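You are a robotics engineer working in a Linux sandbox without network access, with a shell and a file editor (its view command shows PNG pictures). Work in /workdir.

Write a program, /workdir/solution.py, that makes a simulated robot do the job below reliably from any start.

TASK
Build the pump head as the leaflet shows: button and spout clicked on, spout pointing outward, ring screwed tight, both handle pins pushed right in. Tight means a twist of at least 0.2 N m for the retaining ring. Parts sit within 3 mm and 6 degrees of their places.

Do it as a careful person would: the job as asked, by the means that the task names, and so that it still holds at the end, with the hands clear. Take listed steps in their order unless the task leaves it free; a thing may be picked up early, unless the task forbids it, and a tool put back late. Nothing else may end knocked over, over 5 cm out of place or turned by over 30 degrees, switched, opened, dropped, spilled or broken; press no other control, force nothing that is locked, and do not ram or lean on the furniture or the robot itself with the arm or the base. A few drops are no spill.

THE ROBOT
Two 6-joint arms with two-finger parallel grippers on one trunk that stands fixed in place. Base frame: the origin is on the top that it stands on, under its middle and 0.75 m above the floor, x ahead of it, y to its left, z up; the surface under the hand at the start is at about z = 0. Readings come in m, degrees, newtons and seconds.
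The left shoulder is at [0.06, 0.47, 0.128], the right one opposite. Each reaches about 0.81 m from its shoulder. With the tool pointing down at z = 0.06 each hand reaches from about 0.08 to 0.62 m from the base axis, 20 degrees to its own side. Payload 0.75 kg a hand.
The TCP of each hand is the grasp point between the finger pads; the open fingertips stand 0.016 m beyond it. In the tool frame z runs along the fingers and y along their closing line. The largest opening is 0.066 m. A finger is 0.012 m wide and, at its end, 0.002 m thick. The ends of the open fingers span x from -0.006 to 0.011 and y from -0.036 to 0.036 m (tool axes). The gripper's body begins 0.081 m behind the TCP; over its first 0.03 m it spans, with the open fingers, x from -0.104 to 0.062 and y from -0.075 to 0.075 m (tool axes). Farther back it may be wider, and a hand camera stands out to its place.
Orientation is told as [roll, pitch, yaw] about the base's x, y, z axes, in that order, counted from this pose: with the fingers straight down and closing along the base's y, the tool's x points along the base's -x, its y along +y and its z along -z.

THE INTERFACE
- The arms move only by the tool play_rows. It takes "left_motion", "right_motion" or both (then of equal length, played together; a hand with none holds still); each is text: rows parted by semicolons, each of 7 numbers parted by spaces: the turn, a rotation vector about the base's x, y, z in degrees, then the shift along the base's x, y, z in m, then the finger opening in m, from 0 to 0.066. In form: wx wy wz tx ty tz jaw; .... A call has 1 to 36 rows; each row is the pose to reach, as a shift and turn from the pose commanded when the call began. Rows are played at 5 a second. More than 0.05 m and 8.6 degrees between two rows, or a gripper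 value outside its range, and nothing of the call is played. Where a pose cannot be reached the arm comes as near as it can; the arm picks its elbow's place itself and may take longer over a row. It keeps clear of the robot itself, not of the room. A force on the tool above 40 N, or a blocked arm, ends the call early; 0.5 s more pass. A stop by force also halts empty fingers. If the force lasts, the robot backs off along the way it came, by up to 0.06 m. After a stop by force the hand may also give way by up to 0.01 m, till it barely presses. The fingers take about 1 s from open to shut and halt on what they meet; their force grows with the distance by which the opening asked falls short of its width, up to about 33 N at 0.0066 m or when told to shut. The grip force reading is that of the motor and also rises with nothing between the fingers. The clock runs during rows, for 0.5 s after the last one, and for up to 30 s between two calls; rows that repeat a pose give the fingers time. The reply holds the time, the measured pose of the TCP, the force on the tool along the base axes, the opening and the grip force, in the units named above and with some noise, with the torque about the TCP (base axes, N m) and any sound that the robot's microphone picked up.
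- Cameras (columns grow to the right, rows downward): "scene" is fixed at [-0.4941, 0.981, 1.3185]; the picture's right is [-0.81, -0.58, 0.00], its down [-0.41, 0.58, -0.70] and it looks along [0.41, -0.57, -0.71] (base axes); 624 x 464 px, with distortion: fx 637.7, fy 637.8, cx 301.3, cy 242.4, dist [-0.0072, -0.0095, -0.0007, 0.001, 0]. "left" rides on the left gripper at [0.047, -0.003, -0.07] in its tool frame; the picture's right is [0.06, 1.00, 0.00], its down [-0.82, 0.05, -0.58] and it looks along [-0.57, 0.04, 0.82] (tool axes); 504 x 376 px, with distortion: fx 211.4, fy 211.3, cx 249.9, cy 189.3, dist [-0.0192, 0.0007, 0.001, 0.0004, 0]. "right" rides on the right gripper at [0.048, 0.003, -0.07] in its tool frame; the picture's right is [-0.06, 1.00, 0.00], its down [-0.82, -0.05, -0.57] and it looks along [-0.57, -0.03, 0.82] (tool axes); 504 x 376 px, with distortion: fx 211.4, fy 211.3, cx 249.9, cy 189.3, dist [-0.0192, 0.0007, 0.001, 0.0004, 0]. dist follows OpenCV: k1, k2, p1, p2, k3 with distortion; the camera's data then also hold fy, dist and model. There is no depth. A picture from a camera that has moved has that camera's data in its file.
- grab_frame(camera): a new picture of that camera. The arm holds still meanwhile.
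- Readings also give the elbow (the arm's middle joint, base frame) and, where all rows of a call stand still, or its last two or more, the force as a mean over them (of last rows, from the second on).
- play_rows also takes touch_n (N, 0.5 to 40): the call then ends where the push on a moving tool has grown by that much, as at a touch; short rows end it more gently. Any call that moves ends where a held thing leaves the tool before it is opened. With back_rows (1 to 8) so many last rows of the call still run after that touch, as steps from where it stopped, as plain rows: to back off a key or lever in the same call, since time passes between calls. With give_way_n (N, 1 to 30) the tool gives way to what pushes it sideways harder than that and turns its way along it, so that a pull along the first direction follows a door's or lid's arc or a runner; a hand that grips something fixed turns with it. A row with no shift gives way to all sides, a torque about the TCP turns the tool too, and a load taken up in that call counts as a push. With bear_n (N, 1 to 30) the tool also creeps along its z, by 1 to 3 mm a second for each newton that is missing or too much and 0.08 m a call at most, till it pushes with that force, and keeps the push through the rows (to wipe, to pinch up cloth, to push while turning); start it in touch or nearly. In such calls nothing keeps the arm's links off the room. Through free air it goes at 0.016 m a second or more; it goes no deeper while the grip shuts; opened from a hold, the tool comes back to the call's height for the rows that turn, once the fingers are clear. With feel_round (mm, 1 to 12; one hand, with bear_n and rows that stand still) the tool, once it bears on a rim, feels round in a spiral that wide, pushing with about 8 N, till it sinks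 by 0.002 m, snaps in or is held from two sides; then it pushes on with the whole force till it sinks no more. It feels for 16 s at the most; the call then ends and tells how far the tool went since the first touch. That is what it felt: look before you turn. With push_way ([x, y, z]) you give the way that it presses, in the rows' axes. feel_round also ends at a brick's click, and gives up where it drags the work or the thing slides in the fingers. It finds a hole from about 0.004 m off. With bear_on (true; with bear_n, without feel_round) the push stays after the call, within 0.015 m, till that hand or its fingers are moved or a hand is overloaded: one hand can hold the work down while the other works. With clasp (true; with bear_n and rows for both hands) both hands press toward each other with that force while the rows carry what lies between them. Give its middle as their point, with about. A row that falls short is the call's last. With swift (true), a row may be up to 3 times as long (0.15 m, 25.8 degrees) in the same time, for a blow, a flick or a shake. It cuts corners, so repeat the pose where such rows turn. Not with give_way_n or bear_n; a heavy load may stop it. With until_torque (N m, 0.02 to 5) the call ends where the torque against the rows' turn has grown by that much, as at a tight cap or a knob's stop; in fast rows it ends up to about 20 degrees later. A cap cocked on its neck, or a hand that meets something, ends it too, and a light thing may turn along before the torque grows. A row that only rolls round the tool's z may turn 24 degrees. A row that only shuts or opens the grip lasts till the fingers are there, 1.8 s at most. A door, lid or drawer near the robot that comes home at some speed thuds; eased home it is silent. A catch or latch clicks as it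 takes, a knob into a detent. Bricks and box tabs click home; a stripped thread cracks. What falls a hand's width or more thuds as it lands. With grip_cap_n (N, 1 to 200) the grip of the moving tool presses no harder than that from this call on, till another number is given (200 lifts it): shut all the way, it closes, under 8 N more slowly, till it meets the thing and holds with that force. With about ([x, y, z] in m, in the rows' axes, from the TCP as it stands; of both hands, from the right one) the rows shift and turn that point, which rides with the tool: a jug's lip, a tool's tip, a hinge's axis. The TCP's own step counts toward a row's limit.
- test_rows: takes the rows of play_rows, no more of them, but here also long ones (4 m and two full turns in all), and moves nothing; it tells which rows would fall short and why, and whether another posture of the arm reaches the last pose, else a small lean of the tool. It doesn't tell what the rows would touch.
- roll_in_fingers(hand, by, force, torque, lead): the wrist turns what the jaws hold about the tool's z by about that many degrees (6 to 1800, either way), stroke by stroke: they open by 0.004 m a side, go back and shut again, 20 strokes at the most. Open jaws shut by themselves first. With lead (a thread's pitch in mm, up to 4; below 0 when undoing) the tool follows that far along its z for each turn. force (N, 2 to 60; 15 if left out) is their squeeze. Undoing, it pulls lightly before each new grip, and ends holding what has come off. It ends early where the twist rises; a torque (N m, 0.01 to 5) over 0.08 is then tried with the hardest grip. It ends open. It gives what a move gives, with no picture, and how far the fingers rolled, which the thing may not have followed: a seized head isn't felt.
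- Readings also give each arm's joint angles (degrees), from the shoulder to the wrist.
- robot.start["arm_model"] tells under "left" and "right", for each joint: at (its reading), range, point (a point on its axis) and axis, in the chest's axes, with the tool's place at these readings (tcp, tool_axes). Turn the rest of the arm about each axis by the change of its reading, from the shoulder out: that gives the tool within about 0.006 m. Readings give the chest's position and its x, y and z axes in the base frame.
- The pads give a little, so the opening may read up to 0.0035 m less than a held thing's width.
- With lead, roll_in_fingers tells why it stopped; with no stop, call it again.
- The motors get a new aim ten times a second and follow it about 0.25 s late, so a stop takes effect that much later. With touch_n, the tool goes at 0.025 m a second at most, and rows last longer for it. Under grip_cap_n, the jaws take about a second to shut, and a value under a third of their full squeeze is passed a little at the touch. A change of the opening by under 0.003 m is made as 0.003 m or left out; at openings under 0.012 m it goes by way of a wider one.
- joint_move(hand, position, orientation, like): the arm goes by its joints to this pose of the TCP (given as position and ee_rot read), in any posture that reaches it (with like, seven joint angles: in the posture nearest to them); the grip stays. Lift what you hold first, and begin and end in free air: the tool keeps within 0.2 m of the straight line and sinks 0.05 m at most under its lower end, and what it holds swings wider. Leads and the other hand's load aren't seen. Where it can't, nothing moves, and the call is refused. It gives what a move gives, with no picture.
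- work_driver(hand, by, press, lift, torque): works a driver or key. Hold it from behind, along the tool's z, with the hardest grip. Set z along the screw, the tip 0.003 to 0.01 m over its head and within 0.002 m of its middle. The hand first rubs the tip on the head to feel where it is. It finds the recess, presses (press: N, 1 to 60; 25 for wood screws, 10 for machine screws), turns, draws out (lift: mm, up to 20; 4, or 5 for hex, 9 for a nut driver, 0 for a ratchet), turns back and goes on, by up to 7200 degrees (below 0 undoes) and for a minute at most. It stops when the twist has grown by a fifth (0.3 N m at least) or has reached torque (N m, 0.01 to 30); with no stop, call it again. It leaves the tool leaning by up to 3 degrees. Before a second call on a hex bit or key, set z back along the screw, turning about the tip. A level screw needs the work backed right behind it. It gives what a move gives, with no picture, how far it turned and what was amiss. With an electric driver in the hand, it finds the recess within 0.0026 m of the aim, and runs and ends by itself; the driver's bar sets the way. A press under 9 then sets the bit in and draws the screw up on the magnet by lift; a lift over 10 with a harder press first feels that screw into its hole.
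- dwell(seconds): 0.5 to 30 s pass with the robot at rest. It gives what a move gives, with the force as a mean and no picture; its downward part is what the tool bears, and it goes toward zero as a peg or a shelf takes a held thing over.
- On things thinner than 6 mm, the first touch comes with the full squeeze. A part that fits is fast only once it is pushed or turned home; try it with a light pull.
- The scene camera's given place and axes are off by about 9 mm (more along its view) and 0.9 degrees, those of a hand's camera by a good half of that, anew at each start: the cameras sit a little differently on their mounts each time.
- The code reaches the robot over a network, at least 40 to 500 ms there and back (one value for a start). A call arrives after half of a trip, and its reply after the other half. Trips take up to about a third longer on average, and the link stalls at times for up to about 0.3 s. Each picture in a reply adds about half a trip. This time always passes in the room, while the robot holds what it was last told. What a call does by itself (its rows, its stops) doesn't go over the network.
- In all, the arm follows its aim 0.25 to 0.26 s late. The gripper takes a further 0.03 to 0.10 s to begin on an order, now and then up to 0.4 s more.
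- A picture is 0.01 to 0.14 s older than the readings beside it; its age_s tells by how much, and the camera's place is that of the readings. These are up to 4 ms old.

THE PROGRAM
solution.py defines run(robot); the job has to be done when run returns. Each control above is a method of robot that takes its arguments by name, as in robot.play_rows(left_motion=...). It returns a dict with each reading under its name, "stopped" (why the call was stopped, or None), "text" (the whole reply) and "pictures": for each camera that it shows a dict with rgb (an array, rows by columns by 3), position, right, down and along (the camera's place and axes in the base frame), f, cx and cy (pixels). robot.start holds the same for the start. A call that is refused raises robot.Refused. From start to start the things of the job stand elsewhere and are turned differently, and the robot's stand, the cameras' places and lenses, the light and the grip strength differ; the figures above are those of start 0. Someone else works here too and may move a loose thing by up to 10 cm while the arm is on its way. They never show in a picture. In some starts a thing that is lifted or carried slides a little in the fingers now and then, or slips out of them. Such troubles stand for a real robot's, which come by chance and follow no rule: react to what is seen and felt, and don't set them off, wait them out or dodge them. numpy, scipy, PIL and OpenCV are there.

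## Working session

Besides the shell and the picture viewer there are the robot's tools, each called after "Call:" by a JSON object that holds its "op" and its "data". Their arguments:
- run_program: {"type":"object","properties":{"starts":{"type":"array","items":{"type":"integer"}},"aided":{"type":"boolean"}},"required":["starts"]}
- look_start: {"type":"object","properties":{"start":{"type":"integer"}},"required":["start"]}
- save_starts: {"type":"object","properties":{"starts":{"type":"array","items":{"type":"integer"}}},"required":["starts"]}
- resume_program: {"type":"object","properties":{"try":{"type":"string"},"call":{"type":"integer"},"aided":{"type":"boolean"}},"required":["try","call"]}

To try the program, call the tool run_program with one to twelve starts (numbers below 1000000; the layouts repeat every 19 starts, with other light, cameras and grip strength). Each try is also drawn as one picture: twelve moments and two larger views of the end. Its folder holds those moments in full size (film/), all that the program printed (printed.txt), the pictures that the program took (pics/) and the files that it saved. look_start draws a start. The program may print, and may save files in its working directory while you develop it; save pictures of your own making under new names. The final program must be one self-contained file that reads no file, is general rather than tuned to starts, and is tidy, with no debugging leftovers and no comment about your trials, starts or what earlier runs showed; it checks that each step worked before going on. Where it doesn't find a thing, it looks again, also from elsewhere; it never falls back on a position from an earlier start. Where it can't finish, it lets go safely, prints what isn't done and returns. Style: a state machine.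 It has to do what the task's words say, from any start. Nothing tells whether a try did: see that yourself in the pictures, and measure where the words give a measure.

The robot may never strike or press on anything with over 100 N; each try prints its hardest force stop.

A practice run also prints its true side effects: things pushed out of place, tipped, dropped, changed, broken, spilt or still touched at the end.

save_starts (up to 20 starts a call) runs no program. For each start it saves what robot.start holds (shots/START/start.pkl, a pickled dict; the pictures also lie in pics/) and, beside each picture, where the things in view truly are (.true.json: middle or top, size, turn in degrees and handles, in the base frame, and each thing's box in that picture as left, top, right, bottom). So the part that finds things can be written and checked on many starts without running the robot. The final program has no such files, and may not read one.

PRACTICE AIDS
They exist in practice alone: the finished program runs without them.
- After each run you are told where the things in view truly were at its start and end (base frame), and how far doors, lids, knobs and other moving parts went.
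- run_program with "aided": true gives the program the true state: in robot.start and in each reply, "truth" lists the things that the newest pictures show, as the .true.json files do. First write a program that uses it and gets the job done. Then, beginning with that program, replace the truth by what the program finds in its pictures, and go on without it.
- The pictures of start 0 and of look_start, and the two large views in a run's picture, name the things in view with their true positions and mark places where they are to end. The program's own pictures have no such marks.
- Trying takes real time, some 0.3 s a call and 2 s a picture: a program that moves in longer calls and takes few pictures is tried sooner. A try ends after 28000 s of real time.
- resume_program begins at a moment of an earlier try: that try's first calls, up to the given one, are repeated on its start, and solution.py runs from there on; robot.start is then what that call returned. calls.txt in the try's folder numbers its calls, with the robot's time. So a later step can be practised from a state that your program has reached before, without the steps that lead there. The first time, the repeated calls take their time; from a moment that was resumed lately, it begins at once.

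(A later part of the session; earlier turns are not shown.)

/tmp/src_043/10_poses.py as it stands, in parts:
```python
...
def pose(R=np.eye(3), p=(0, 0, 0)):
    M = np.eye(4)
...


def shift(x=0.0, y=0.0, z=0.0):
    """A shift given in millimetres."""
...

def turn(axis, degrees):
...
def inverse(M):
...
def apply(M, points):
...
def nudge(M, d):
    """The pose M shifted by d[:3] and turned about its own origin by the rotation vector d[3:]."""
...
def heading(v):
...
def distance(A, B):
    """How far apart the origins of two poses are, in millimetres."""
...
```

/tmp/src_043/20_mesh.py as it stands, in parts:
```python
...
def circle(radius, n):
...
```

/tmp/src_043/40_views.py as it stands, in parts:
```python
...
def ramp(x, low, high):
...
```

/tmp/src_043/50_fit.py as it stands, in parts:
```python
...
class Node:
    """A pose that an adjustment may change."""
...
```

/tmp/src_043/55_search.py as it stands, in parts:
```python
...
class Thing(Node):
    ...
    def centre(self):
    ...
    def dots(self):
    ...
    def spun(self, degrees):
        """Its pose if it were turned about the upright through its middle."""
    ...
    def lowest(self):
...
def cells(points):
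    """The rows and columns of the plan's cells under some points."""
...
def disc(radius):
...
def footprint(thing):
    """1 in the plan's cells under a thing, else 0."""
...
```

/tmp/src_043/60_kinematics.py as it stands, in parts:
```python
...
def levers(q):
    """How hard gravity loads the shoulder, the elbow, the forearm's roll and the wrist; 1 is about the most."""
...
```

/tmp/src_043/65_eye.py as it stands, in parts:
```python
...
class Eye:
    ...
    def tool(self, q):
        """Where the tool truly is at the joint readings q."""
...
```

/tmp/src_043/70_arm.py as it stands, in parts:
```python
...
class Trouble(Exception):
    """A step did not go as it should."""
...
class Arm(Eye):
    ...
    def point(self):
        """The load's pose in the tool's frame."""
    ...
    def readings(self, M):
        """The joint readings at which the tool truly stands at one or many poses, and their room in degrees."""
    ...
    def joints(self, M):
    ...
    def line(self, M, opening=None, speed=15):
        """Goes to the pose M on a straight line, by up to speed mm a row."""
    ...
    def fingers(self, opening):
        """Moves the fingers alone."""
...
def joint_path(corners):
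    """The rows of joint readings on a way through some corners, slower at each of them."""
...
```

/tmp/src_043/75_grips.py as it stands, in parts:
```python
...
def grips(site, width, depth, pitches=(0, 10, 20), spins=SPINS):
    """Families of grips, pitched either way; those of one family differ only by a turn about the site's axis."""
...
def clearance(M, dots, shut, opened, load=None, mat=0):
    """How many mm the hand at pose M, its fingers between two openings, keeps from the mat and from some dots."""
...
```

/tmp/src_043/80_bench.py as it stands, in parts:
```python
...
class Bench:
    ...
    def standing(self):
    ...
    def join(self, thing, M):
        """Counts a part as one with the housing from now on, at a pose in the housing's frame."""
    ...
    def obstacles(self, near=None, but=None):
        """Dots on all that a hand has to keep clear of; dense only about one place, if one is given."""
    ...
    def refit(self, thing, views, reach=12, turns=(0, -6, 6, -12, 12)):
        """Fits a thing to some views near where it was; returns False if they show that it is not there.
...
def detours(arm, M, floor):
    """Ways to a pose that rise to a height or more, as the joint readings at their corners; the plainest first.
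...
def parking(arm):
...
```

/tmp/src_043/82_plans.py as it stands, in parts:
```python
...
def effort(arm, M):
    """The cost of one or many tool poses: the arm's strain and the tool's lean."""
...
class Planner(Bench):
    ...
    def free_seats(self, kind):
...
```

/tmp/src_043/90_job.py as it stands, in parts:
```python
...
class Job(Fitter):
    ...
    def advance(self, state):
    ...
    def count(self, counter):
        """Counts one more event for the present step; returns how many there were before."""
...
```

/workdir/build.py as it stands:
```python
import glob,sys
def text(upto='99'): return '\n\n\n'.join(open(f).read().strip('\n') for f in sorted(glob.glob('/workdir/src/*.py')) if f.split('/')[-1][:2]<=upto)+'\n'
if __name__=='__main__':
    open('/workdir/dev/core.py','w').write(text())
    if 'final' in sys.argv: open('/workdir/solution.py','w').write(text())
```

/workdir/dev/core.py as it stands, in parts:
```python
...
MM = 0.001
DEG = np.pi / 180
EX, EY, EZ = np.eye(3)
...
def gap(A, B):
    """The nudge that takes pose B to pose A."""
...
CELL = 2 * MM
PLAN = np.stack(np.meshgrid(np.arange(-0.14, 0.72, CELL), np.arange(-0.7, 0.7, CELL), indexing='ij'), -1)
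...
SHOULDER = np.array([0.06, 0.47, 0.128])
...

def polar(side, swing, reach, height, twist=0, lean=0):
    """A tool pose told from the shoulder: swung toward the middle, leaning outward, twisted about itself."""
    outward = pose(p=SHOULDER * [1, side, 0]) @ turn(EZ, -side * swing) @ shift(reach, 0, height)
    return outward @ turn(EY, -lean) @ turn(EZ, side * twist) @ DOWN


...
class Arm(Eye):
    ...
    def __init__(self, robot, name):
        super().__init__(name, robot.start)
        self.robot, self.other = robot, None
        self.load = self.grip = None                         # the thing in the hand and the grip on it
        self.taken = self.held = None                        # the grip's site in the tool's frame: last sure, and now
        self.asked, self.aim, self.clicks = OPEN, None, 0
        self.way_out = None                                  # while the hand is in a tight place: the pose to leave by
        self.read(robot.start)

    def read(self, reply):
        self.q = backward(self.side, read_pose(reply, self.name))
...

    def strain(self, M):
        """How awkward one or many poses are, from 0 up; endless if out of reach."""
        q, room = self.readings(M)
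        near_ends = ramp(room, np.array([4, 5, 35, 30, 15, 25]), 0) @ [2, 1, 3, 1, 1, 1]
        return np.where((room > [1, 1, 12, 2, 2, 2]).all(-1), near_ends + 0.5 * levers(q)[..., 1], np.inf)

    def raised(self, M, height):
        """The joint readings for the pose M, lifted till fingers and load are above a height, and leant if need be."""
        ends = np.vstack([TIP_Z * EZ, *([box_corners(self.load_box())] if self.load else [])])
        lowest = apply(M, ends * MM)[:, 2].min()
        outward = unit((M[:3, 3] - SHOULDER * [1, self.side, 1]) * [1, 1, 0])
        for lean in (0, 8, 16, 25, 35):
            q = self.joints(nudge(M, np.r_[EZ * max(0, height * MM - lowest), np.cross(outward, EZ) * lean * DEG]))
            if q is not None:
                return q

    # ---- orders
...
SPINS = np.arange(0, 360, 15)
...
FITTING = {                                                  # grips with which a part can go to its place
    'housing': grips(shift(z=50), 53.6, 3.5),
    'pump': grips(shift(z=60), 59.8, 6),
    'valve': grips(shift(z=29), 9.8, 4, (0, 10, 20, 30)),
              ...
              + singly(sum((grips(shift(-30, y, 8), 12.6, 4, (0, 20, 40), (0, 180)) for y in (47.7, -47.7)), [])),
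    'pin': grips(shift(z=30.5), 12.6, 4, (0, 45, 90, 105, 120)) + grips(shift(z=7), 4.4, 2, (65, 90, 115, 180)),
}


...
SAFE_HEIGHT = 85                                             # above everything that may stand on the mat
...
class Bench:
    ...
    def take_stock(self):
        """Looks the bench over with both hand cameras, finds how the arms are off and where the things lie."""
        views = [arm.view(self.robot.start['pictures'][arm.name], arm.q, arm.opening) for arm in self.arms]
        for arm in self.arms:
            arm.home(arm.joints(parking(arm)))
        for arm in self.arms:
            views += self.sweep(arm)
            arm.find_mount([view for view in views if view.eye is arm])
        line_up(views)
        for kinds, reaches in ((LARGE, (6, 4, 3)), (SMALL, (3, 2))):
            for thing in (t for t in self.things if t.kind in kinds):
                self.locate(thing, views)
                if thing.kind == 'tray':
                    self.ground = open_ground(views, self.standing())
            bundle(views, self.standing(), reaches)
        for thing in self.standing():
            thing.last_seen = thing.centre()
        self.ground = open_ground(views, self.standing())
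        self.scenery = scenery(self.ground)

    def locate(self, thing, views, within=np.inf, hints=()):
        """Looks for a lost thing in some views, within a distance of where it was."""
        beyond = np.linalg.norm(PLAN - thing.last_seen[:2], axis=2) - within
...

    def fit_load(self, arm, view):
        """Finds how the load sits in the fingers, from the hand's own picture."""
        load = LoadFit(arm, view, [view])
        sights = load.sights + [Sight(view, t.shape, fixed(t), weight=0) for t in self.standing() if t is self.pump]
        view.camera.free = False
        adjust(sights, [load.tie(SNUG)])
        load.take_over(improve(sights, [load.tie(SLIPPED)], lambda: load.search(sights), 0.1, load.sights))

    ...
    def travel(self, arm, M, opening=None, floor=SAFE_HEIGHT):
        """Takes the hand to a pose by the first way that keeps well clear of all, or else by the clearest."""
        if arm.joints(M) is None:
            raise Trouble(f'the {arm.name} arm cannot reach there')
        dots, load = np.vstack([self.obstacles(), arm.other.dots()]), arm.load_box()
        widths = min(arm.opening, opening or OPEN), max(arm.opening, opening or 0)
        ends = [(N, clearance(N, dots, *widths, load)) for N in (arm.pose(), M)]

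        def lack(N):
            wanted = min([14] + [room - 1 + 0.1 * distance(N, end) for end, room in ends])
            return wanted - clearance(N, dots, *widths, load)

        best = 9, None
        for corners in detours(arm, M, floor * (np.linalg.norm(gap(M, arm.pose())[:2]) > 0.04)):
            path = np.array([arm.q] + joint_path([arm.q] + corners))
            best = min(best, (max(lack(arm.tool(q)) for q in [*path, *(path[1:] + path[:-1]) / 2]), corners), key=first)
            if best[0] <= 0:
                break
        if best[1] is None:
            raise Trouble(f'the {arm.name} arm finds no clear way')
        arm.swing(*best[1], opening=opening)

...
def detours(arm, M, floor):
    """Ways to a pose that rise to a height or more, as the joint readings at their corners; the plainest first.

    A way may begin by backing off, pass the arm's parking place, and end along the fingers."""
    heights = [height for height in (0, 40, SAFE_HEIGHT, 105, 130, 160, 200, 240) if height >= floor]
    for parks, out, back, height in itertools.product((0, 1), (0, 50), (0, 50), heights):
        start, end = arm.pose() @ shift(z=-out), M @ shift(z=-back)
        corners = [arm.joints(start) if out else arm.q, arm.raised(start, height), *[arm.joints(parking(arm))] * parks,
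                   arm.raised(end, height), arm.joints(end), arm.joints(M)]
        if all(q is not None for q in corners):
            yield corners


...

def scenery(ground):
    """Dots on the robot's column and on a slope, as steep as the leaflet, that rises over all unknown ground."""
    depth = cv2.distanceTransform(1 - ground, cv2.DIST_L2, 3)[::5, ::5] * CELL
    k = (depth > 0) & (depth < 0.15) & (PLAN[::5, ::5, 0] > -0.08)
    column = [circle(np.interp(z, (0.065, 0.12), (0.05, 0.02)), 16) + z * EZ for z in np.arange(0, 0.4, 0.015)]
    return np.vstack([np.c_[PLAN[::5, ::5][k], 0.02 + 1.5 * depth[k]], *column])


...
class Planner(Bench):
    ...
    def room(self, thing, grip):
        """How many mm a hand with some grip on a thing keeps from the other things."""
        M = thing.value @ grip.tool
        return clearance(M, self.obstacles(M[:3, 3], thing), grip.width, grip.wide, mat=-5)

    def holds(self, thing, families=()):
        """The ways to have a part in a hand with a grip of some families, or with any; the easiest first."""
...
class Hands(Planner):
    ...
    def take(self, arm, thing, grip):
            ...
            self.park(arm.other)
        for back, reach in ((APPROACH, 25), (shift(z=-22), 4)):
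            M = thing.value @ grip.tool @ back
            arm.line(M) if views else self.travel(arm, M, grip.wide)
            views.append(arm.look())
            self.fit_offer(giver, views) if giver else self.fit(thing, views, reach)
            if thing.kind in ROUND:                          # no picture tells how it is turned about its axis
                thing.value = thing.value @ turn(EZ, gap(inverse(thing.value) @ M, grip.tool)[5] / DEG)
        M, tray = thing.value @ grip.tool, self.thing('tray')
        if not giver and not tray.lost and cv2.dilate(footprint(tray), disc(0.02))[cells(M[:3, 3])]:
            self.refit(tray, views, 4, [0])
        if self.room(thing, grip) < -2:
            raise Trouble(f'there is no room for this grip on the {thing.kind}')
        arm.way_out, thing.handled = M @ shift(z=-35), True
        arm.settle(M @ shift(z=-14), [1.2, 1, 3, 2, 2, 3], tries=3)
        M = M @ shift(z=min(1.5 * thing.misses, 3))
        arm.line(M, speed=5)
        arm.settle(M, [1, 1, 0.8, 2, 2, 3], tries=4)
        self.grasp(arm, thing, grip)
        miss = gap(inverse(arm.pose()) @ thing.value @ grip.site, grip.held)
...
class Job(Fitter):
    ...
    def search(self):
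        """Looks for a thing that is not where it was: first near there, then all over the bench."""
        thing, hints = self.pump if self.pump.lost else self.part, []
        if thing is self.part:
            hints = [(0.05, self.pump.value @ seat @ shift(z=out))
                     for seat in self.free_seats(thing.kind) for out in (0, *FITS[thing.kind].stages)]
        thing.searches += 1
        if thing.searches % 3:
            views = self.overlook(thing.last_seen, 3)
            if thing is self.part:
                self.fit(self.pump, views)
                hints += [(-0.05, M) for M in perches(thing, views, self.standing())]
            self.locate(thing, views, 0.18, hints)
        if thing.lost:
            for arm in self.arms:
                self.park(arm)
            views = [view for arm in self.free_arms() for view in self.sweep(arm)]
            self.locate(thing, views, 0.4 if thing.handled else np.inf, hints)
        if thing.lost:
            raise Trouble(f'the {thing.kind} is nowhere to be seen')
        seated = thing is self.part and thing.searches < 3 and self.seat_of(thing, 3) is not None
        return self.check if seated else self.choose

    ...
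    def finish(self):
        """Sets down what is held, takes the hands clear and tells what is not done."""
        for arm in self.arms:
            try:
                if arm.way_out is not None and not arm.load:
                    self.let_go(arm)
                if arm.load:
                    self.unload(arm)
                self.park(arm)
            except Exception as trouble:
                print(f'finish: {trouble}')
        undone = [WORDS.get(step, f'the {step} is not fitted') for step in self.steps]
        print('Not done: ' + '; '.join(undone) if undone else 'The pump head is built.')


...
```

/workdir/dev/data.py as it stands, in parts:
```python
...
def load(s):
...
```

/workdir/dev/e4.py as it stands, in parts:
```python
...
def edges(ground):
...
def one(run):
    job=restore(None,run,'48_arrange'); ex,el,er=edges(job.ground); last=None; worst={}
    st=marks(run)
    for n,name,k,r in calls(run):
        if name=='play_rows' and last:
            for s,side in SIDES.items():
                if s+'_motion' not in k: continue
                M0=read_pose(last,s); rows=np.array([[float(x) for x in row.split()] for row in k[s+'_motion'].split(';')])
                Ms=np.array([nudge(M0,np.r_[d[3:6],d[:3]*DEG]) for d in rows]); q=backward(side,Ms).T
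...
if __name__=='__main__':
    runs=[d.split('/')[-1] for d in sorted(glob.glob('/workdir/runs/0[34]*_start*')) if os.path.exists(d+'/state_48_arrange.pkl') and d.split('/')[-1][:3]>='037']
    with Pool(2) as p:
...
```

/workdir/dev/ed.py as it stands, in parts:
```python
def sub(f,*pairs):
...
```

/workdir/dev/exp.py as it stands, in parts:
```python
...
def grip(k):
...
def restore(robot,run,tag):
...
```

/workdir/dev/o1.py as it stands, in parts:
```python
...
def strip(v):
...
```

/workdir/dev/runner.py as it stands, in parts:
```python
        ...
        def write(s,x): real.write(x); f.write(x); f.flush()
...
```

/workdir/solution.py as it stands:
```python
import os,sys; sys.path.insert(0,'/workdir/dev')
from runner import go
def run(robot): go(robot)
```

```bash
cd /workdir/dev; export OMP_NUM_THREADS=1 OPENBLAS_NUM_THREADS=1 PYTHONPATH=.:$PYTHONPATH; cat ed.py; cat > /tmp/edit1.py <<'E'
from ed import *
sub('60_kinematics','''def polar(side,''','''def overhang(q):
    """How far aside from the robot's middle the back of the upper arm stands."""
    return SHOULDER[1] + (0.025 - 0.3 * np.sin(q[..., 1])) * np.sin(q[..., 0]) + 0.045 * np.cos(q[..., 0])


def polar(side,''')
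sub('70_arm','''        self.read(robot.start)

    def read(''','''        self.walls = 0.66, 0.6                               # how far ahead and aside the arm may stand out
        self.read(robot.start)

    def read(''')
sub('70_arm','''    def strain(self, M):
        """How awkward one or many poses are, from 0 up; endless if out of reach."""
        q, room = self.readings(M)
        near_ends = ramp(room, np.array([4, 5, 35, 30, 15, 25]), 0) @ [2, 1, 3, 1, 1, 1]
        return np.where((room > [1, 1, 12, 2, 2, 2]).all(-1), near_ends + 0.5 * levers(q)[..., 1], np.inf)

    def raised(self, M, height):
        """The joint readings for the pose M, lifted till fingers and load are above a height, and leant if need be."""
''','''    def leeway(self, M, q):
        """How many mm the hand's body and the upper arm keep from the walls, at one or many poses and their joints."""
        ahead, aside = (row @ [-0.013, 0, -0.144, 1] + abs(row[..., :3]) @ [0.091, 0.075, 0.086]
                        for row in (M[..., 0, :], self.side * M[..., 1, :]))
        return np.minimum(self.walls[0] - ahead, self.walls[1] - np.maximum(aside, overhang(q))) / MM

    def strain(self, M):
        """How awkward one or many poses are, from 0 up; endless if out of reach."""
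        q, room = self.readings(M)
        leeway = self.leeway(M, q)
        near_ends = ramp(room, np.array([4, 5, 35, 30, 15, 25]), 0) @ [2, 1, 3, 1, 1, 1] + 2 * ramp(leeway, 30, 5)
        free = (room > [1, 1, 12, 2, 2, 2]).all(-1) & (leeway > 5)
        return np.where(free, near_ends + 0.5 * levers(q)[..., 1], np.inf)

    def raised(self, M, height):
        """The joint readings for the pose M, lifted till fingers and load are above a height.

        If need be, it is leant, or moved away from the shoulder."""
''')
sub('70_arm','''        for lean in (0, 8, 16, 25, 35):
            q = self.joints(nudge(M, np.r_[EZ * max(0, height * MM - lowest), np.cross(outward, EZ) * lean * DEG]))
            if q is not None:
                return q
''','''        for out, lean in itertools.product((0, 0.025, 0.05, 0.08), (0, 8, 16, 25, 35)):
            N = nudge(M, np.r_[EZ * max(0, height * MM - lowest) + outward * out, np.cross(outward, EZ) * lean * DEG])
            q = self.joints(N)
            if q is not None and self.leeway(N, q) > 5:
                return q
''')
sub('80_bench','''        self.scenery = scenery(self.ground)
''','''        self.scenery = scenery(self.ground)
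        for arm in self.arms:
            arm.walls = walls(self.ground, arm.side)
''')
sub('80_bench','''        ends = [(N, clearance(N, dots, *widths, load)) for N in (arm.pose(), M)]

        def lack(N):
            wanted = min([14] + [room - 1 + 0.1 * distance(N, end) for end, room in ends])
            return wanted - clearance(N, dots, *widths, load)

        best = 9, None
        for corners in detours(arm, M, floor * (np.linalg.norm(gap(M, arm.pose())[:2]) > 0.04)):
            path = np.array([arm.q] + joint_path([arm.q] + corners))
            best = min(best, (max(lack(arm.tool(q)) for q in [*path, *(path[1:] + path[:-1]) / 2]), corners), key=first)
''','''        ends = [(N, clearance(N, dots, *widths, load)) for N in (arm.pose(), M)]
        aside = min(10, arm.leeway(arm.pose(), arm.q), arm.leeway(M, arm.joints(M)))

        def lack(q):
            N = arm.tool(q)
            wanted = min([14] + [room - 1 + 0.1 * distance(N, end) for end, room in ends])
            return max(wanted - clearance(N, dots, *widths, load), 1.5 * (aside - 1 - arm.leeway(N, q)))

        best = 9, None
        for corners in detours(arm, M, floor * (np.linalg.norm(gap(M, arm.pose())[:2]) > 0.04)):
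            path = np.array([arm.q] + joint_path([arm.q] + corners))
            best = min(best, (max(map(lack, [*path, *(path[1:] + path[:-1]) / 2])), corners), key=first)
''')
sub('80_bench','''    A way may begin by backing off, pass the arm's parking place, and end along the fingers."""
    heights = [height for height in (0, 40, SAFE_HEIGHT, 105, 130, 160, 200, 240) if height >= floor]
    for parks, out, back, height in itertools.product((0, 1), (0, 50), (0, 50), heights):
        start, end = arm.pose() @ shift(z=-out), M @ shift(z=-back)
        corners = [arm.joints(start) if out else arm.q, arm.raised(start, height), *[arm.joints(parking(arm))] * parks,
''','''    A way may begin by backing off, pass the arm's parking place or one farther out, and end along the fingers."""
    heights = [height for height in (0, 40, SAFE_HEIGHT, 105, 130, 160, 200, 240) if height >= floor]
    passes = [], [polar(arm.side, 30, 310, 190)], [parking(arm)]
    for passed, out, back, height in itertools.product(passes, (0, 50), (0, 50), heights):
        start, end = arm.pose() @ shift(z=-out), M @ shift(z=-back)
        corners = [arm.joints(start) if out else arm.q, arm.raised(start, height), *map(arm.joints, passed),
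''')
sub('80_bench','''def scenery(ground):''','''def walls(ground, side):
    """How far ahead and how far to one side a wall may stand: just beyond the mat's edges."""
    ahead, aside = PLAN[ground.sum(1) * CELL > 0.2, 0, 0], side * PLAN[0, ground.sum(0) * CELL > 0.15, 1]
    return min(ahead.max(initial=0.5), 0.66) + 0.027, min(aside.max(initial=0.57), 0.64) + 0.027


def scenery(ground):''')
sub('80_bench','''    def fit_load(self, arm, view):''','''    def refit_tray(self, part, views):
        """Fits the tray to the views that placed a part on it or beside it; what else lies on it moves along."""
        tray = self.thing('tray')
        if not tray.lost and cv2.dilate(footprint(tray), disc(0.03))[cells(part.centre())]:
            before, under = tray.value, footprint(tray)
            riders = [t for t in self.standing() if t not in (tray, part) and under[cells(t.centre())]]
            self.refit(tray, views, 4, [0])
            for thing in riders:
                thing.value = tray.value @ inverse(before) @ thing.value

    def fit_load(self, arm, view):''')
sub('85_hands','''        M, tray = thing.value @ grip.tool, self.thing('tray')
        if not giver and not tray.lost and cv2.dilate(footprint(tray), disc(0.02))[cells(M[:3, 3])]:
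            self.refit(tray, views, 4, [0])
''','''        M = thing.value @ grip.tool
        if not giver:
            self.refit_tray(thing, views)
''')
sub('90_job','''            raise Trouble(f'the {thing.kind} is nowhere to be seen')
''','''            raise Trouble(f'the {thing.kind} is nowhere to be seen')
        self.refit_tray(thing, views)
''')
sub('75_grips','''    'pin': grips(shift(z=30.5), 12.6, 4, (0, 45, 90, 105, 120)) + grips(shift(z=7), 4.4, 2, (65, 90, 115, 180)),
''','''    'pin': grips(shift(z=30.5), 12.6, 4, (0, 45, 90, 105, 120)) + grips(shift(z=7), 4.4, 2, (65, 90, 115, 180))
           + grips(shift(z=31.5), 12.6, 3, (90,), SPINS + 7.5),
''')
E
python3 /tmp/edit1.py; cd ..; python3 build.py; python3 dev/lint.py; cat dev/g1.py dev/p1.py
```

```text
def sub(f,*pairs):
    f='/workdir/src/'+f; s=open(f).read()
    for a,b in pairs:
        assert a in s,(f,a); s=s.replace(a,b)
    open(f,'w').write(s)
def cut(f,a,b,new):
    "replaces from a up to (not including) b"
    f='/workdir/src/'+f; s=open(f).read(); i=s.index(a); j=s.index(b,i) if b else len(s); open(f,'w').write(s[:i]+new+s[j:])
self attrs never set: set()
set but never read: set()
long lines: [] 2473
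"the grip with which the spout is first taken, in all layouts"
from rp import *
from multiprocessing import Pool
def one(run):
    for tag in tags(run,['fetch']):
        job=restore(None,run,tag)
        if job.part.kind==KIND and not job.holder(job.part): break
    else: return
    t=job.part; _,o=job.easiest(job.fittings(t)); H=job.holds(t)
    def room(g): return clearance(t.value@g.tool,job.obstacles(t.centre(),t),g.width,g.wide,mat=-5)
    def d(g): return 'w%.0f at %s room %.1f'%(g.width,(g.site[:3,3]/MM).round().astype(int),room(g))
    s='%s L%d z%.0f: '%(run,int(run.split('start')[1])%19,t.centre()[2]/MM)
    if o: s+='%s %s cost %.1f'%('pass' if o.route.first else 'direct',d(o.route.first or o.route.grip),o.route.cost)
    else: s+='relay'
    return s+' | easiest %s cost %.1f'%(d(H[0].grip),H[0].cost) if H else s
KIND=sys.argv[1]
R=[d.split('/')[-1] for r in sys.argv[2:] for d in sorted(glob.glob(f'/workdir/runs/{r}_*'))]
with Pool(2) as p:
    for s in p.map(one,R,1):
        if s: print(s)
"Offline: plans every step of every layout, with perfect moves."
from d3 import *
def job(s):
    b=Job(Fake(s)); f,b.ground=pickle.load(open(f'/workdir/dev/ba/found{s}.pkl','rb')); b.scenery=scenery(b.ground)
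    for t,(k,M) in zip(b.things,f): t.value=M; t.lost=False
    for a in b.arms: a.q=a.joints(parking(a))
    return b
def one(s):
    b=job(s); out=[f'{s:2d}']; t0=time.time()
    for step in STEPS:
        if step=='screw': continue
        th=b.part=b.thing(step)
        for k in range(2):
            b.steps=STEPS[STEPS.index(step):]; move=b.pump_move(b.teams())
            if move:
                b.pump.value=move[2]; out.append('M%s(%d,%d,%d)'%(move[0].name[0],*move[2][:2,3]*100,heading(move[2][:3,0])))
            if not th: break
            c,o=b.easiest(b.fittings(th))
            if o: break
            h=b.holds(th,SHIFTING[step]+FITTING[step])
            if not h: break
            a=h[0].arm; q=a.q; a.load,a.grip,a.held=th,h[0].grip,h[0].grip.held; a.q=a.joints(th.value@a.grip.tool); th.value=b.free_spot(a); a.load=None; a.q=q
            out.append('RELAY%s %.1f (%d,%d)'%(a.name[0],h[0].cost,*th.centre()[:2]*100))
        if th:
            if not o: out.append(step+' NONE'); b.things.remove(th); continue
            out.append('%s %s%s %.1f w%.1f'%(step[:3],o.arm.name[0],'*%d,%d'%tuple(o.route.first.site[[0,2],3]/MM) if o.route.first else '',c,b.lookout_for(o)[0]))
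            b.join(th,o.seat)
        else: out.append('pinch %.1f'%min(sum(b.easiest(r)[0] for r in team) for team in b.pinch_teams()))
    print('|'.join(out),'%ds'%(time.time()-t0),flush=True)
if __name__=='__main__':
    with Pool(2) as p: p.map(one,list(map(int,sys.argv[1:])) or range(19),1)Traceback (most recent call last):
  File "/tmp/edit1.py", line 2, in <module>
    sub('60_kinematics','''def polar(side,''','''def overhang(q):
    ~~~^^^^^^^^^^^^^^^^^^^^^^^^^^^^^^^^^^^^^^^^^^^^^^^^^^^^^^^^^^
        """How far aside from the robot's middle the back of the upper arm stands."""
        ^^^^^^^^^^^^^^^^^^^^^^^^^^^^^^^^^^^^^^^^^^^^^^^^^^^^^^^^^^^^^^^^^^^^^^^^^^^^^
    ...<2 lines>...
    
    
    def polar(side,''')
    ^^^^^^^^^^^^^^^^^^^
  File "/workdir/dev/ed.py", line 2, in sub
    f='/workdir/src/'+f; s=open(f).read()
                           ~~~~^^^
FileNotFoundError: [Errno 2] No such file or directory: '/workdir/src/60_kinematics'
```

```bash
cd /workdir/dev; export OMP_NUM_THREADS=1 OPENBLAS_NUM_THREADS=1 PYTHONPATH=.:$PYTHONPATH; cat >> ed.py <<'E'
def rep(f,a,b):
    f='/workdir/src/'+f+'.py'; s=open(f).read(); assert s.count(a)==1,(f,s.count(a),a); open(f,'w').write(s.replace(a,b))
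E
sed -i "s/^sub(/rep(/" /tmp/edit1.py; python3 /tmp/edit1.py; cd ..; python3 build.py; python3 dev/lint.py; cat src/88_fitting.py
```

```text
self attrs never set: set()
set but never read: set()
long lines: [] 2513
# ------------------------------------------------------------------------------------- fitting the parts

PUSHES = 10, 16, 22                                          # N, tried in turn on a part that clicks
PINCHES = 8, 14, 20                                          # N; the last only if the others were not enough
HOOKING = (2.2, 23, -6), (2.2, 15.6, -6), (-1.5, 15.6, -6), (-3, 12.5, -2), (-4, 11, 0)      # aside, out and roll
LAG = 2.4                                                    # mm; a load that lags more than this has met something
CREEP = [0.2, 0.2, 0.2, 0.05, 0.05, 0.05]                    # how far a resting camera may stray from its readings
TIGHT = 0.25                                                 # N m as read, with the wrist's own friction


class Fitter(Hands):
    """While one hand fits a part, the other looks on from the side."""

    def tool_at(self, arm, seat, out=0):
        """The tool's pose when the load is some millimetres out of a seat."""
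        return self.pump.value @ seat @ shift(z=out) @ inverse(arm.point())

    def off(self, thing, seat):
        """How far a thing is from a seat, in mm and degrees along the seat's axes."""
        return gap(inverse(self.pump.value @ seat) @ thing.value, np.eye(4)) / UNITS

    def post(self, option):
        """Posts the other hand to watch the load go to its seat; on its way it checks the pump's place."""
        arm, watcher = option.arm, option.arm.other
        for height in (SAFE_HEIGHT, 0):
            _, M = self.lookout_for(option)
            if M is None:
                raise Trouble(f'the {watcher.name} hand finds no place to look on')
            q = watcher.raised(M, height)
            self.travel(watcher, M if q is None else watcher.tool(q), OPEN)
            self.fit(self.pump, [watcher.look()], 25, turns=range(-6, 7, 2))
        self.lookout = None
        self.watch(arm, drift=6)

    def watch(self, arm, drift=0.5, free=True):
        """Finds the load and the pump in the pictures of both hands at once, as the working arm's joints have them.

        The arm's reckoning may have drifted by some millimetres since the last time. Only a load that is free
        of the pump is seen well enough to tell whether it has slipped."""
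        own, far = arm.look(), arm.other.look(self.lookout)
        pump, reckoned, load = self.pump, own.camera.value, LoadFit(arm, own, [own, far])
        mouth = apply(self.option.seat, FITS[self.part.kind].entry * MM * EZ)

        def nearness(points, contour):
            return 1 + 5 * ramp(np.linalg.norm(points - mouth, axis=1) / MM, 25, 8)

        arm.other.cover(far)
        fixture = [Sight(view, pump.shape, pump, choose=nearness, most=2 * MOST) for view in (far, own)]
        fingers = arm.hand_sights(far, own.camera)
        sights = fixture + load.sights + fingers
        if self.lookout:
            ties = [tie(pump, pump.value, [3, 3, 0.1, 0.05, 0.05, 2]), tie(far.camera, far.camera.value, CREEP)]
        else:
            ties = [pump.resting(), tie(far.camera, far.camera.value, [1, 1, 3, 0.7, 0.7, 0.7])]
            slide(load.sights + fixture + fingers, [load.site.value], grid(*[(9, 1.5)] * 3) * MM, [own.camera], 2)
        ties.append(tie(own.camera, own.camera.value, np.repeat([drift, 0.1 + drift / 10], 3)))
        adjust(sights, ties + [load.tie(SNUG)])
        improve(sights, ties + [load.tie(SNUG)], lambda: slide(
            sights, [pump.spun(a) for a in range(-6, 7, 2)], grid((8, 1), (8, 1), (0, 1)) * MM), 0.03, fixture)
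        slipped = free and improve(sights, ties + [load.tie(SLIPPED)], lambda: load.search(sights), 0.03, load.sights)
        if mean_score(fixture) < 0.22:
            raise Lost(pump)
        load.take_over(slipped)
        for node in (pump, far.camera, own.camera):
            node.value = reckoned @ inverse(own.camera.value) @ node.value
        self.lookout = Node(far.camera.value @ inverse(arm.other.camera(far.q)))
        return own, far

    def offer(self, arm, seat, tolerance):
        """Holds the load at a pose in the housing's frame, till the pictures agree."""
        for _ in range(4):
            arm.settle(self.pump.value @ seat, tolerance, arm.point())
            self.watch(arm)
            if (abs(self.off(arm.load, seat)) < 1.3 * np.array(tolerance)).all():
                return

    def feed(self, arm, seat, stages, lag=LAG):
        """Feeds the load toward its seat, stage by stage; returns whether it followed to the last."""
        for out in stages:
            arm.line(self.tool_at(arm, seat, out), speed=2.5)
            self.watch(arm, free=False)
            if self.off(arm.load, seat)[2] > out + lag:
                return False
        return True

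    def hook(self, arm, seat, stages):
        """Feeds the handle, which fits closely round two lugs.

        One end goes down beside its lug and draws it along, which brings the other lug clear of the other end."""
        for aside, out, roll in HOOKING:
            arm.line(self.tool_at(arm, seat @ shift(0, aside, out) @ turn(EX, roll)), speed=2.5)
        self.watch(arm, free=False)
        return self.off(arm.load, seat)[2] < out + LAG and self.feed(arm, seat, stages)

    def thread(self, arm, seat, stages):
        """Feeds a pin into the handle. If it then misses the hole in the lug, it draws the handle toward its stop."""
        if not self.feed(arm, seat, stages[:-1]):
            return False
        for drawn in (0, 2, 4):
            if drawn:
                self.feed(arm, shift(drawn) @ seat, stages[-2:-1])
            if self.feed(arm, seat, stages[-1:], 4):
                break
        return True

    def press_home(self, arm, seat, clicks):
        """Pushes the load harder and harder till it clicks; returns whether it did."""
        arm.line(self.tool_at(arm, seat), speed=2)
        for force in PUSHES:
            if arm.clicks == clicks:
                arm.play(arm.pushing(-force * EZ, arm.point()))
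        arm.play(arm.easing())
        return arm.clicks > clicks

    def measure(self, part, views):
        """Finds a released part in or over the nearest free seat; raises Lost if it is not there."""
        self.fit(self.pump, views, *((5, [0]) if self.lookout else (15, (0, -3, 3))))
        goal = min(self.pump.value @ self.free_seats(part.kind), key=lambda M: distance(M, part.value))
        sights, half = sights_of(part, views, [self.pump]), min(FITS[part.kind].entry, 24) / 2
        if sights:
            poses = [goal @ turn(EZ, a) for a in ([0] if part.kind in ROUND else range(-6, 7, 2))]
            slide(sights, poses, (grid((1, 1), (1, 1), (half + 1, 1)) + (half - 1) * EZ) * MM @ goal[:3, :3].T)
            adjust(sights, [tie(part, part.value, [1.5, 1.5, 1.5, 3, 3, 3])])
        if not shown(part, sights):
            raise Lost(part)

    def screw_stroke(self):
        """Takes the ring from above and turns it till it resists or the wrist ends; returns how far it turned freely.

        Pressing down keeps the housing from turning on the mat before the ring is tight."""
        def cost(option):
            arm, M = option.arm, self.pump.value @ option.tool
            return arm.strain(M) + np.nan_to_num(abs(arm.side * arm.readings(M)[0][5] / DEG - 160)) / 5

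        _, arm, grip, *_ = min(self.screwings(), key=cost)
        self.park(arm.other)
        M = self.pump.value @ grip.tool
        self.travel(arm, M @ shift(z=-35), OPEN)
        self.fit(self.pump, [arm.look()], 20, None)
        M = pose(M[:3, :3], apply(self.pump.value, grip.tool[:3, 3]))
        arm.way_out = M @ shift(z=-30)
        arm.line(M @ shift(z=-16))
        arm.settle(M @ shift(z=-14), [1, 1, 3, 1, 1, 10], tries=3)
        arm.line(M, speed=5)
        arm.settle(M, [0.6, 0.6, 1, 0.5, 0.5, 10])
        self.grasp(arm, self.pump, grip)
        arm.play(arm.pushing(-min(0.8 * arm.squeeze, 24) * EZ, np.eye(4)))
        twists = []
        while arm.side * arm.aim[5] > -135 * DEG and sum(twist > TIGHT for twist in twists[-2:]) < 2:
            arm.play([arm.aim - np.r_[np.zeros(5), arm.side * a * DEG] for a in (6, 12, 18, 24, 30, 30)])
            twists.append(arm.torque[2])
        arm.play(arm.easing())
        self.let_go(arm)
        return 30 * sum(twist <= TIGHT for twist in twists)

    def pinch_teams(self):
        seats = FITS['pin'].seats
        return [[self.pokings(arm, seat) for arm, seat in zip(self.arms, order)] for order in (seats, seats[::-1])]

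    def pins_out(self, seats=FITS['pin'].seats):
        """How far each fitted pin stands out of the nearest of some seats."""
        return {pin: min(distance(M, seat) for seat in seats) for pin, M in self.fitted.items() if pin.kind == 'pin'}

    def pinch_pins(self, forces):
        """Pushes both pins in at once with the fingertips of both hands, so that each hand backs the other."""
        pokes = min(([self.easiest(role) for role in team] for team in self.pinch_teams()),
                    key=lambda team: sum(map(first, team)))
        if any(poke is None for _, poke in pokes):
            raise Trouble('the pins cannot be reached from both sides')
        (left, right), pokes = self.arms, [poke for _, poke in pokes]

        def tool(poke, before, home=False):
            """The tool's pose some millimetres before a pin's head, where that is now or where it belongs."""
            out = 0 if home else min(self.pins_out([poke.seat]).values())
            return self.pump.value @ pose(p=poke.seat[:3, 2] * (out + before) * MM) @ poke.tool

        self.park(right)
        for arm, poke in zip(self.arms, pokes):
            M = pose(tool(poke, 0)[:3, :3], self.pump.centre()) @ shift(z=-120)
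            self.travel(arm, arm.tool(arm.raised(M, 0)), OPEN)
            self.fit(self.pump, [arm.look()], 20 if arm is left else 10, (0, -3, 3))
            self.travel(arm, tool(poke, 20) @ shift(z=-15), 0, floor=0)
            arm.way_out = arm.pose()
            arm.line(tool(poke, 7))
            arm.settle(tool(poke, 3), [1, 1, 1, 3, 3, 3])
        for home, poke in itertools.product((False, True), pokes):
            poke.arm.line(tool(poke, -1, home), speed=2)
        for force in forces:
            aims = [poke.arm.pushing(-force * (self.pump.value @ poke.seat)[:3, 2], poke.grip.site) for poke in pokes]
            left.play(aims[0], others=aims[1])
        left.play(left.easing(), others=right.easing())
        for arm in self.arms:
            arm.leave()
```

```bash
cd /workdir/dev; export OMP_NUM_THREADS=1 OPENBLAS_NUM_THREADS=1 PYTHONPATH=.:$PYTHONPATH; cat > dry.py <<'E'
"Dev only: the whole state machine with perfect arms and perfect sight; finds dead ends of the planning."
from rp import *
from multiprocessing import Pool
import contextlib
R={}
for d in sorted(glob.glob('/workdir/runs/0[34]*_start*')):
    run=d.split('/')[-1]
    if os.path.exists(d+'/state_48_arrange.pkl') and '038'<=run[:3]<='043': R[int(run.split('start')[1])%19]=run
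S=dict(job=None)
def follow(self,path,opening=None,**k):
    for q in path:
        lw=self.leeway(self.tool(q),q)
        if lw<S['lee'][0]: S['lee']=(lw,S['state'])
    S['rows']+=len(path)
    if opening is not None: self.opening=self.asked=min(opening,OPEN)
    self.q=self.aim=np.array(path[-1])
def play(self,aims,opening=None,others=None,**k):
    if opening is not None: self.opening=self.asked=min(opening,OPEN)
    self.torque=np.array([0,0,.3]); self.squeeze=30
def settle(self,goal,tolerance,point=np.eye(4),tries=8): self.line(goal@inverse(point))
def loads(job):
    for a in job.arms:
        if a.load: a.load.value=a.pose()@a.point()
Arm.follow,Arm.play,Arm.settle=follow,play,settle
Arm.look=lambda s,c=None:None; Arm.home=lambda s,q:None
Job.refit=lambda s,*a,**k:loads(s) or True
Job.fit_load=Job.fit_offer=lambda s,*a,**k:loads(s)
def watch(s,*a,**k): loads(s); s.lookout=Node(np.eye(4))
Job.watch=watch
def measure(s,part,views):
    part.value=min(s.pump.value@s.free_seats(part.kind),key=lambda M:distance(M,part.value))@shift(z=6*(part.kind=='pin' and not S['pinched']))
Job.measure=measure
def locate(s,t,*a,**k): t.lost=False
Job.locate=locate; core.perches=lambda *a:[]
Job.press_home=lambda *a:True
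def grasp(s,arm,t,g): arm.opening=g.width-1.3
Job.grasp=grasp
_pp=Job.pinch_pins
def pp(s,f): _pp(s,f); S['pinched']=True
Job.pinch_pins=pp
def base(l):
    job=restore(None,R[l],'48_arrange')
    for a in job.arms: a.walls=walls(job.ground,a.side)
    return job
def dry(job,verbose=False):
    S.update(lee=(99,''),rows=0,pinched=False); state=job.choose; seq=[]; f=io.StringIO(); t0=time.time()
    def traced(st):
        def g():
            try: return st()
            except Trouble: raise
            except Exception: import traceback; print(traceback.format_exc()[-500:]); raise
        g.__name__=st.__name__+'/'+''.join(job.steps[:1]); return g
    with contextlib.redirect_stdout(f):
        while state:
            S['state']=state.__name__+'/'+''.join(job.steps[:1])
            if state.__name__=='relay': seq.append(S['state'])
            state=job.advance(traced(state))
    msgs=collections.Counter(f.getvalue().strip().split('\n'))
    return 'lee %.0f %s rows %d %s | %s | %ds'%(*S['lee'],S['rows'],dict(collections.Counter(seq)),'; '.join('%s x%d'%kv if kv[1]>1 else kv[0] for kv in msgs.items()).replace('The pump head is built.','OK'),time.time()-t0)
def one(l): return '%d %s'%(l,dry(base(l)))
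if __name__=='__main__':
    with Pool(2) as p:
        for s in p.imap(one,list(map(int,sys.argv[1:])) or range(19)): print(s,flush=True)
E
time python3 dry.py
```

```text
0 lee 57 insert/bellows rows 2254 {} | OK | 14s
1 lee 30 insert/pin rows 2367 {} | OK | 16s
2 lee 70 pinch/pinch rows 2127 {} | OK | 17s
3 lee 24 insert/ring rows 2136 {'relay/button': 1} | OK | 18s
4 lee 70 pinch/pinch rows 2100 {} | OK | 17s
5 lee 29 insert/bellows rows 2326 {'relay/bellows': 1} | OK | 18s
6 lee 65 pinch/pinch rows 2402 {} | OK | 13s
7 lee 73 screw/screw rows 2238 {} | OK | 11s
8 lee 54 insert/spout rows 2184 {} | OK | 14s
9 lee 15 insert/pin rows 2642 {'relay/bellows': 1, 'relay/button': 1, 'relay/pin': 1} | OK | 40s
10 lee 30 pinch/pinch rows 2220 {} | OK | 16s
11 lee 32 pinch/pinch rows 2290 {} | OK | 17s
12 lee 31 pinch/pinch rows 2013 {} | OK | 17s
13 lee 75 fetch/bellows rows 2154 {} | OK | 10s
14 lee 31 insert/spout rows 2334 {} | OK | 14s
15 lee 64 pinch/pinch rows 2420 {} | OK | 14s
16 lee 55 insert/ring rows 2392 {} | OK | 15s
17 lee 34 pinch/pinch rows 2369 {} | OK | 18s
18 lee 31 screw/screw rows 2196 {} | OK | 15s
real	2m48.047s
user	5m21.560s
sys	0m0.144s
```

```bash
cd /workdir/dev; export OMP_NUM_THREADS=1 OPENBLAS_NUM_THREADS=1 PYTHONPATH=.:$PYTHONPATH; cat > dry2.py <<'E'
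"Dev only: dry runs on made-up layouts (things of one layout, stand of another, one thing moved)."
from dry import *
@functools.lru_cache(None)
def stand(l):
    t=restore(None,R[l],'48_arrange').thing('tray'); return pose(p=t.value[:3,3]*[1,1,0])@turn(EZ,round(heading(t.value[:3,0])/180)*180)
def make(seed):
    rng=np.random.default_rng(seed)
    while True:
        a=rng.choice([l for l in range(19) if l!=9]+[9]); b=9 if rng.random()<0.25 else rng.integers(19)
        B=pose(p=[rng.uniform(-.015,.03),0,0])@stand(b); T=B@inverse(stand(a)); job=restore(None,R[a],'48_arrange')
        old=job.ground
        for t in job.things: t.value=T@t.value
        loose=[t for t in job.things if t.kind not in('tray','pin') and t.lowest()<0.005]
        m=loose[rng.integers(len(loose))]; ang=rng.uniform(0,7); m.value=pose(p=rng.uniform(0.04,0.1)*np.array([np.cos(ang),np.sin(ang),0]))@m.spun(rng.uniform(-30,30))
        P=np.dstack([PLAN,0*PLAN[...,0]]); inA=apply(inverse(T),P); inT=apply(inverse(B),P)
        g=(inT[...,1]>-0.865)&(inT[...,0]<0.40)&(inT[...,0]>-0.39)
        if a!=9: g&=~((old[cells(inA)]==0)&(inA[...,0]>0.36)&(abs(inA[...,1])<0.38))
        else: g&=~((inT[...,0]>0.19)&(inT[...,1]<0.02)&(inT[...,1]>-0.42))
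        if not all(g[cells(np.array([x,y]))] for x,y,r in ROBOT) or not g[cells(circle(0.055,12))].all(): continue
        for x,y,r in ROBOT: g[np.hypot(*(PLAN-[x,y]).T).T<r]=0
        job.ground=g.astype(np.uint8); job.scenery=scenery(job.ground)
        ok=all(job.ground[cells(t.dots())].mean()>(0.9 if t.kind=='tray' else 0.999) and 0.025<t.centre()[0]<0.5 and abs(t.centre()[1])<0.53 for t in job.things)
        ok=ok and cKDTree(np.vstack([t.dots() for t in job.things if t is not m])[:,:2]).query(m.dots()[:,:2])[0].min()>0.01
        if ok: break
    for t in job.things: t.last_seen=t.centre()
    for arm in job.arms: arm.walls=walls(job.ground,arm.side)
    return job,'%d: things %d stand %d moved %s'%(seed,a,b,m.kind)
def one(seed):
    job,name=make(seed); at={t.kind:(t.centre()[:2]/MM).round().astype(int).tolist() for t in job.things}
    s=dry(job); return name+' '+s+(' '+str(at) if 'Not done' in s else '')
if __name__=='__main__':
    a=list(map(int,sys.argv[1:]))
    with Pool(2) as p:
        for s in p.imap_unordered(one,range(*a) if len(a)==2 and a[1]>a[0]+5 else a): print(s,flush=True)
E
timeout 570 python3 dry2.py 0 50 > /tmp/dry2.txt 2>&1; grep -c . /tmp/dry2.txt; grep -v "| OK |" /tmp/dry2.txt | cut -c1-700; grep -o "lee -\?[0-9]* " /tmp/dry2.txt | sort -k2 -n | head -5
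```

```text
50
10: things 7 stand 13 moved bellows lee 99  rows 895 {'relay/spring': 2, 'relay/bellows': 13} | relay/bellows: no grip brings the bellows to its place; Not done: the bellows is not fitted; the button is not fitted; the ring is not fitted; the ring is not tight; the spout is not fitted; the handle is not fitted; the pin is not fitted; the pin is not fitted; the pins are not pushed right in | 13s {'tray': [289, 87], 'housing': [62, -103], 'handle': [381, -243], 'ring': [176, -418], 'button': [263, -263], 'bellows': [320, -465], 'valve': [336, -126], 'pin': [325, 99], 'spout': [288, 196], 'spring': [111, 133]}
40: things 16 stand 8 moved housing lee 99  rows 718 {'relay/bellows': 13} | relay/bellows: no grip brings the bellows to its place; Not done: the bellows is not fitted; the button is not fitted; the ring is not fitted; the ring is not tight; the spout is not fitted; the handle is not fitted; the pin is not fitted; the pin is not fitted; the pins are not pushed right in | 9s {'tray': [229, 235], 'housing': [91, 100], 'handle': [309, -63], 'ring': [77, -315], 'button': [128, -100], 'bellows': [332, 51], 'valve': [216, 199], 'pin': [265, 248], 'spout': [198, 380], 'spring': [264, 70]}
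43: things 13 stand 9 moved bellows lee 15 insert/spring rows 2970 {'relay/spout': 13} | relay/spout: no grip brings the spout to its place x13; Not done: the spout is not fitted; the handle is not fitted; the pin is not fitted; the pin is not fitted; the pins are not pushed right in | 13s {'tray': [131, -284], 'housing': [324, -44], 'handle': [102, 2], 'ring': [246, 147], 'button': [75, 179], 'bellows': [129, 285], 'valve': [251, -213], 'pin': [93, -221], 'spout': [172, -427], 'spring': [100, -117]}
lee 15 
lee 22 
lee 24 
lee 25 
lee 25 
```

```bash
cd /workdir/dev; export OMP_NUM_THREADS=1 OPENBLAS_NUM_THREADS=1 PYTHONPATH=.:$PYTHONPATH; cat > e7.py <<'E'
from dry2 import *
np.set_printoptions(precision=2,suppress=True,linewidth=170)
for seed in map(int,sys.argv[1:]):
    job,name=make(seed); t=job.pump; print(name,t.centre()/MM,heading(t.value[:3,0]))
    dots=job.obstacles(t.centre(),t)
    for fam in FITTING['housing']:
        for arm in job.arms:
            tools=t.value@np.array([g.tool for g in fam]); e=effort(arm,tools)+0.3*arm.strain(tools@APPROACH)
            ks=np.flatnonzero(np.isfinite(e))
            print(arm.name,len(ks),max([(round(clearance(tools[k],dots,fam[k].width,fam[k].wide),1),round(e[k],1)) for k in ks],default=None),end=' | ')
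        print()
E
python3 e7.py 10 40 | sed 's/np.float64//g'
```

```text
10: things 7 stand 13 moved bellows [  61.77 -103.09   27.1 ] 21.454911616678466
left 0 None | right 0 None | 
left 0 None | right 0 None | 
left 0 None | right 0 None | 
left 0 None | right 0 None | 
left 0 None | right 0 None | 
40: things 16 stand 8 moved housing [90.59 99.63 26.96] -11.854953437049284
left 0 None | right 0 None | 
left 0 None | right 0 None | 
left 0 None | right 0 None | 
left 0 None | right 0 None | 
left 0 None | right 0 None | 
```

```bash
cd /workdir; sed -n 30,56p src/30_models.py; grep -h "take .* housing" runs/04[0-3]*/log.txt runs/03[89]*/log.txt | awk '{print $2,$5,$7,$8,$9,$10}' | tr -d '[]' | awk '{print $1,$2,($5=="held"||$5==""?$4:$5)}' | sort -k3 | uniq -c | sort -k4 | awk '{print $4}' | sort | uniq -c
```

```text
    return np.vstack([dots[::12], dots[dots[:, 2] > -0.03]])


def housing():
    body = lathe([(56, 0), (56, 25.2), (53.9, 27.3), (40.1, 27.3), (40.1, 43.8), (38.3, 45.6), (26.7, 45.6), (26.7, 54),
                  (24.7, 54), (24.7, 14), (8.5, 14), (8.5, 25.8), (4.2, 25.8), (4.2, 14)], 40)
    socket = lathe([(11.7, 16), (11.7, 30), (5, 30), (5, 18)], 20, (64.2, 0, 0))
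    pieces = [body, socket, box(50, 74.8, -11, 11, 10.6, 16.8), box(-74.4, -50, -15.2, 15.2, 9, 25.9)]
    for s in (1, -1):
        pieces += [box(-9.1, 9.1, 38.5 * s, 41 * s, 25, 44), box(10.3, 14.7, 42 * s, 51.5 * s, 25, 35.4)]
    return Shape(gloss=pieces)


def handle():
    path = np.vstack([(9.7, 47.7), arc((-45.6, 23.4), 24.3, 90, 180, 7),
                      arc((-45.6, -23.4), 24.3, 180, 270, 7), (9.7, -47.7)])
    section = np.array([(-6.3, 0), (6.3, 0), (6.3, 14.4), (-6.3, 14.4)])
    holes = [lathe([(2.6, 41.35), (2.6, 54.05)], 12, (0, 0, 7.8), turn(EX, 90 * s)) for s in (1, -1)]
    return Shape(slate=[sweep(np.c_[path, np.zeros(len(path))], section, EZ)] + holes)


def spout():
    path = np.vstack([(0, 26.8), arc((32.5, 15), 11.8, 90, 19, 6), (46.9, 9.4)])
    hub = lathe([(4.7, 0), (4.7, 11.2), (8.4, 11.2), (8.4, 31.5), (7.3, 34), (4.9, 35)], 16)
    return Shape(black=[hub], steel=[sweep(np.insert(path, 1, 0, 1), circle(4.3, 12), EY)])


      2 -0.93
      3 -0.94
      5 -0.98
     10 -0.99
     22 -1.
      1 was
```

```bash
cd /workdir/dev; export OMP_NUM_THREADS=1 OPENBLAS_NUM_THREADS=1 PYTHONPATH=.:$PYTHONPATH; python3 - <<'E'
from ed import *
rep('75_grips',"""    'housing': grips(shift(z=50), 53.6, 3.5),
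    'pump': grips(shift(z=60), 59.8, 6),""","""    'housing': grips(shift(z=50), 53.6, 3.5) + grips(shift(z=51.5), 53.6, 2.5, (30, 40)),
    'pump': grips(shift(z=60), 59.8, 6, (0, 10, 20, 30, 40)),""")
E
cd ..; python3 build.py; cd dev; python3 dry2.py 10 40 | cut -c1-200; timeout 520 python3 dry2.py 50 100 > /tmp/dry2.txt 2>&1; grep -c . /tmp/dry2.txt; grep -v "| OK |" /tmp/dry2.txt | cut -c1-700 | sed 's/Not done.*|/ND |/'; grep -o "lee -\?[0-9]* " /tmp/dry2.txt | sort -k2 -n | head -3
```

```text
10: things 7 stand 13 moved bellows lee 98 pinch/pinch rows 2270 {'relay/ring': 1} | OK | 15s
11: things 16 stand 10 moved ring lee 22 insert/ring rows 2351 {} | OK | 17s
12: things 12 stand 4 moved handle lee 69 screw/screw rows 2007 {} | OK | 17s
13: things 9 stand 6 moved spout lee 64 pinch/pinch rows 2338 {} | OK | 21s
14: things 2 stand 15 moved ring lee 79 pinch/pinch rows 2216 {} | OK | 14s
15: things 0 stand 13 moved button lee 56 relay/pin rows 2319 {'relay/button': 1, 'relay/pin': 1} | OK | 17s
16: things 11 stand 10 moved bellows lee 36 pinch/pinch rows 2278 {} | OK | 16s
17: things 4 stand 15 moved handle lee 49 insert/bellows rows 2106 {} | OK | 16s
18: things 1 stand 14 moved button lee 36 insert/bellows rows 2328 {} | OK | 18s
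19: things 15 stand 0 moved spring lee 70 pinch/pinch rows 2423 {} | OK | 17s
20: things 17 stand 5 moved handle lee 35 pinch/pinch rows 2219 {} | OK | 14s
21: things 14 stand 17 moved button lee 24 insert/ring rows 2488 {'relay/bellows': 1} | OK | 19s
22: things 6 stand 16 moved handle lee 73 pinch/pinch rows 2392 {} | OK | 15s
23: things 8 stand 2 moved ring lee 61 pinch/pinch rows 2174 {} | OK | 21s
24: things 11 stand 11 moved ring lee 34 pinch/pinch rows 2263 {} | OK | 21s
26: things 14 stand 15 moved bellows lee 55 insert/spout rows 2500 {'relay/bellows': 1, 'relay/ring': 1} | OK | 21s
25: things 4 stand 18 moved handle lee 30 pinch/pinch rows 2241 {} | OK | 24s
27: things 18 stand 2 moved ring lee 66 pinch/pinch rows 1966 {} | OK | 15s
28: things 3 stand 1 moved button lee 35 pinch/pinch rows 2059 {} | OK | 20s
29: things 18 stand 0 moved bellows lee 25 insert/spout rows 2029 {} | OK | 15s
30: things 4 stand 12 moved ring lee 33 arrange/pin rows 2252 {} | OK | 20s
31: things 10 stand 0 moved valve lee 61 fetch/handle rows 1988 {} | OK | 18s
32: things 17 stand 3 moved handle lee 32 pinch/pinch rows 2391 {'relay/bellows': 1} | OK | 24s
33: things 17 stand 8 moved ring lee 46 insert/ring rows 2137 {} | OK | 16s
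34: things 1 stand 0 moved housing lee 37 insert/bellows rows 2342 {} | OK | 17s
35: things 7 stand 1 moved ring lee 33 pinch/pinch rows 2318 {} | OK | 17s
36: things 0 stand 14 moved ring lee 56 screw/screw rows 2273 {} | OK | 17s
37: things 16 stand 15 moved button lee 42 insert/ring rows 2461 {} | OK | 19s
38: things 11 stand 15 moved valve lee 64 insert/ring rows 2271 {} | OK | 19s
39: things 14 stand 5 moved valve lee 25 insert/pin rows 2271 {} | OK | 19s
Still running in the background as job /tmp/bash_jobs.1000/9a88c515b4f8 (pid 15865).
```

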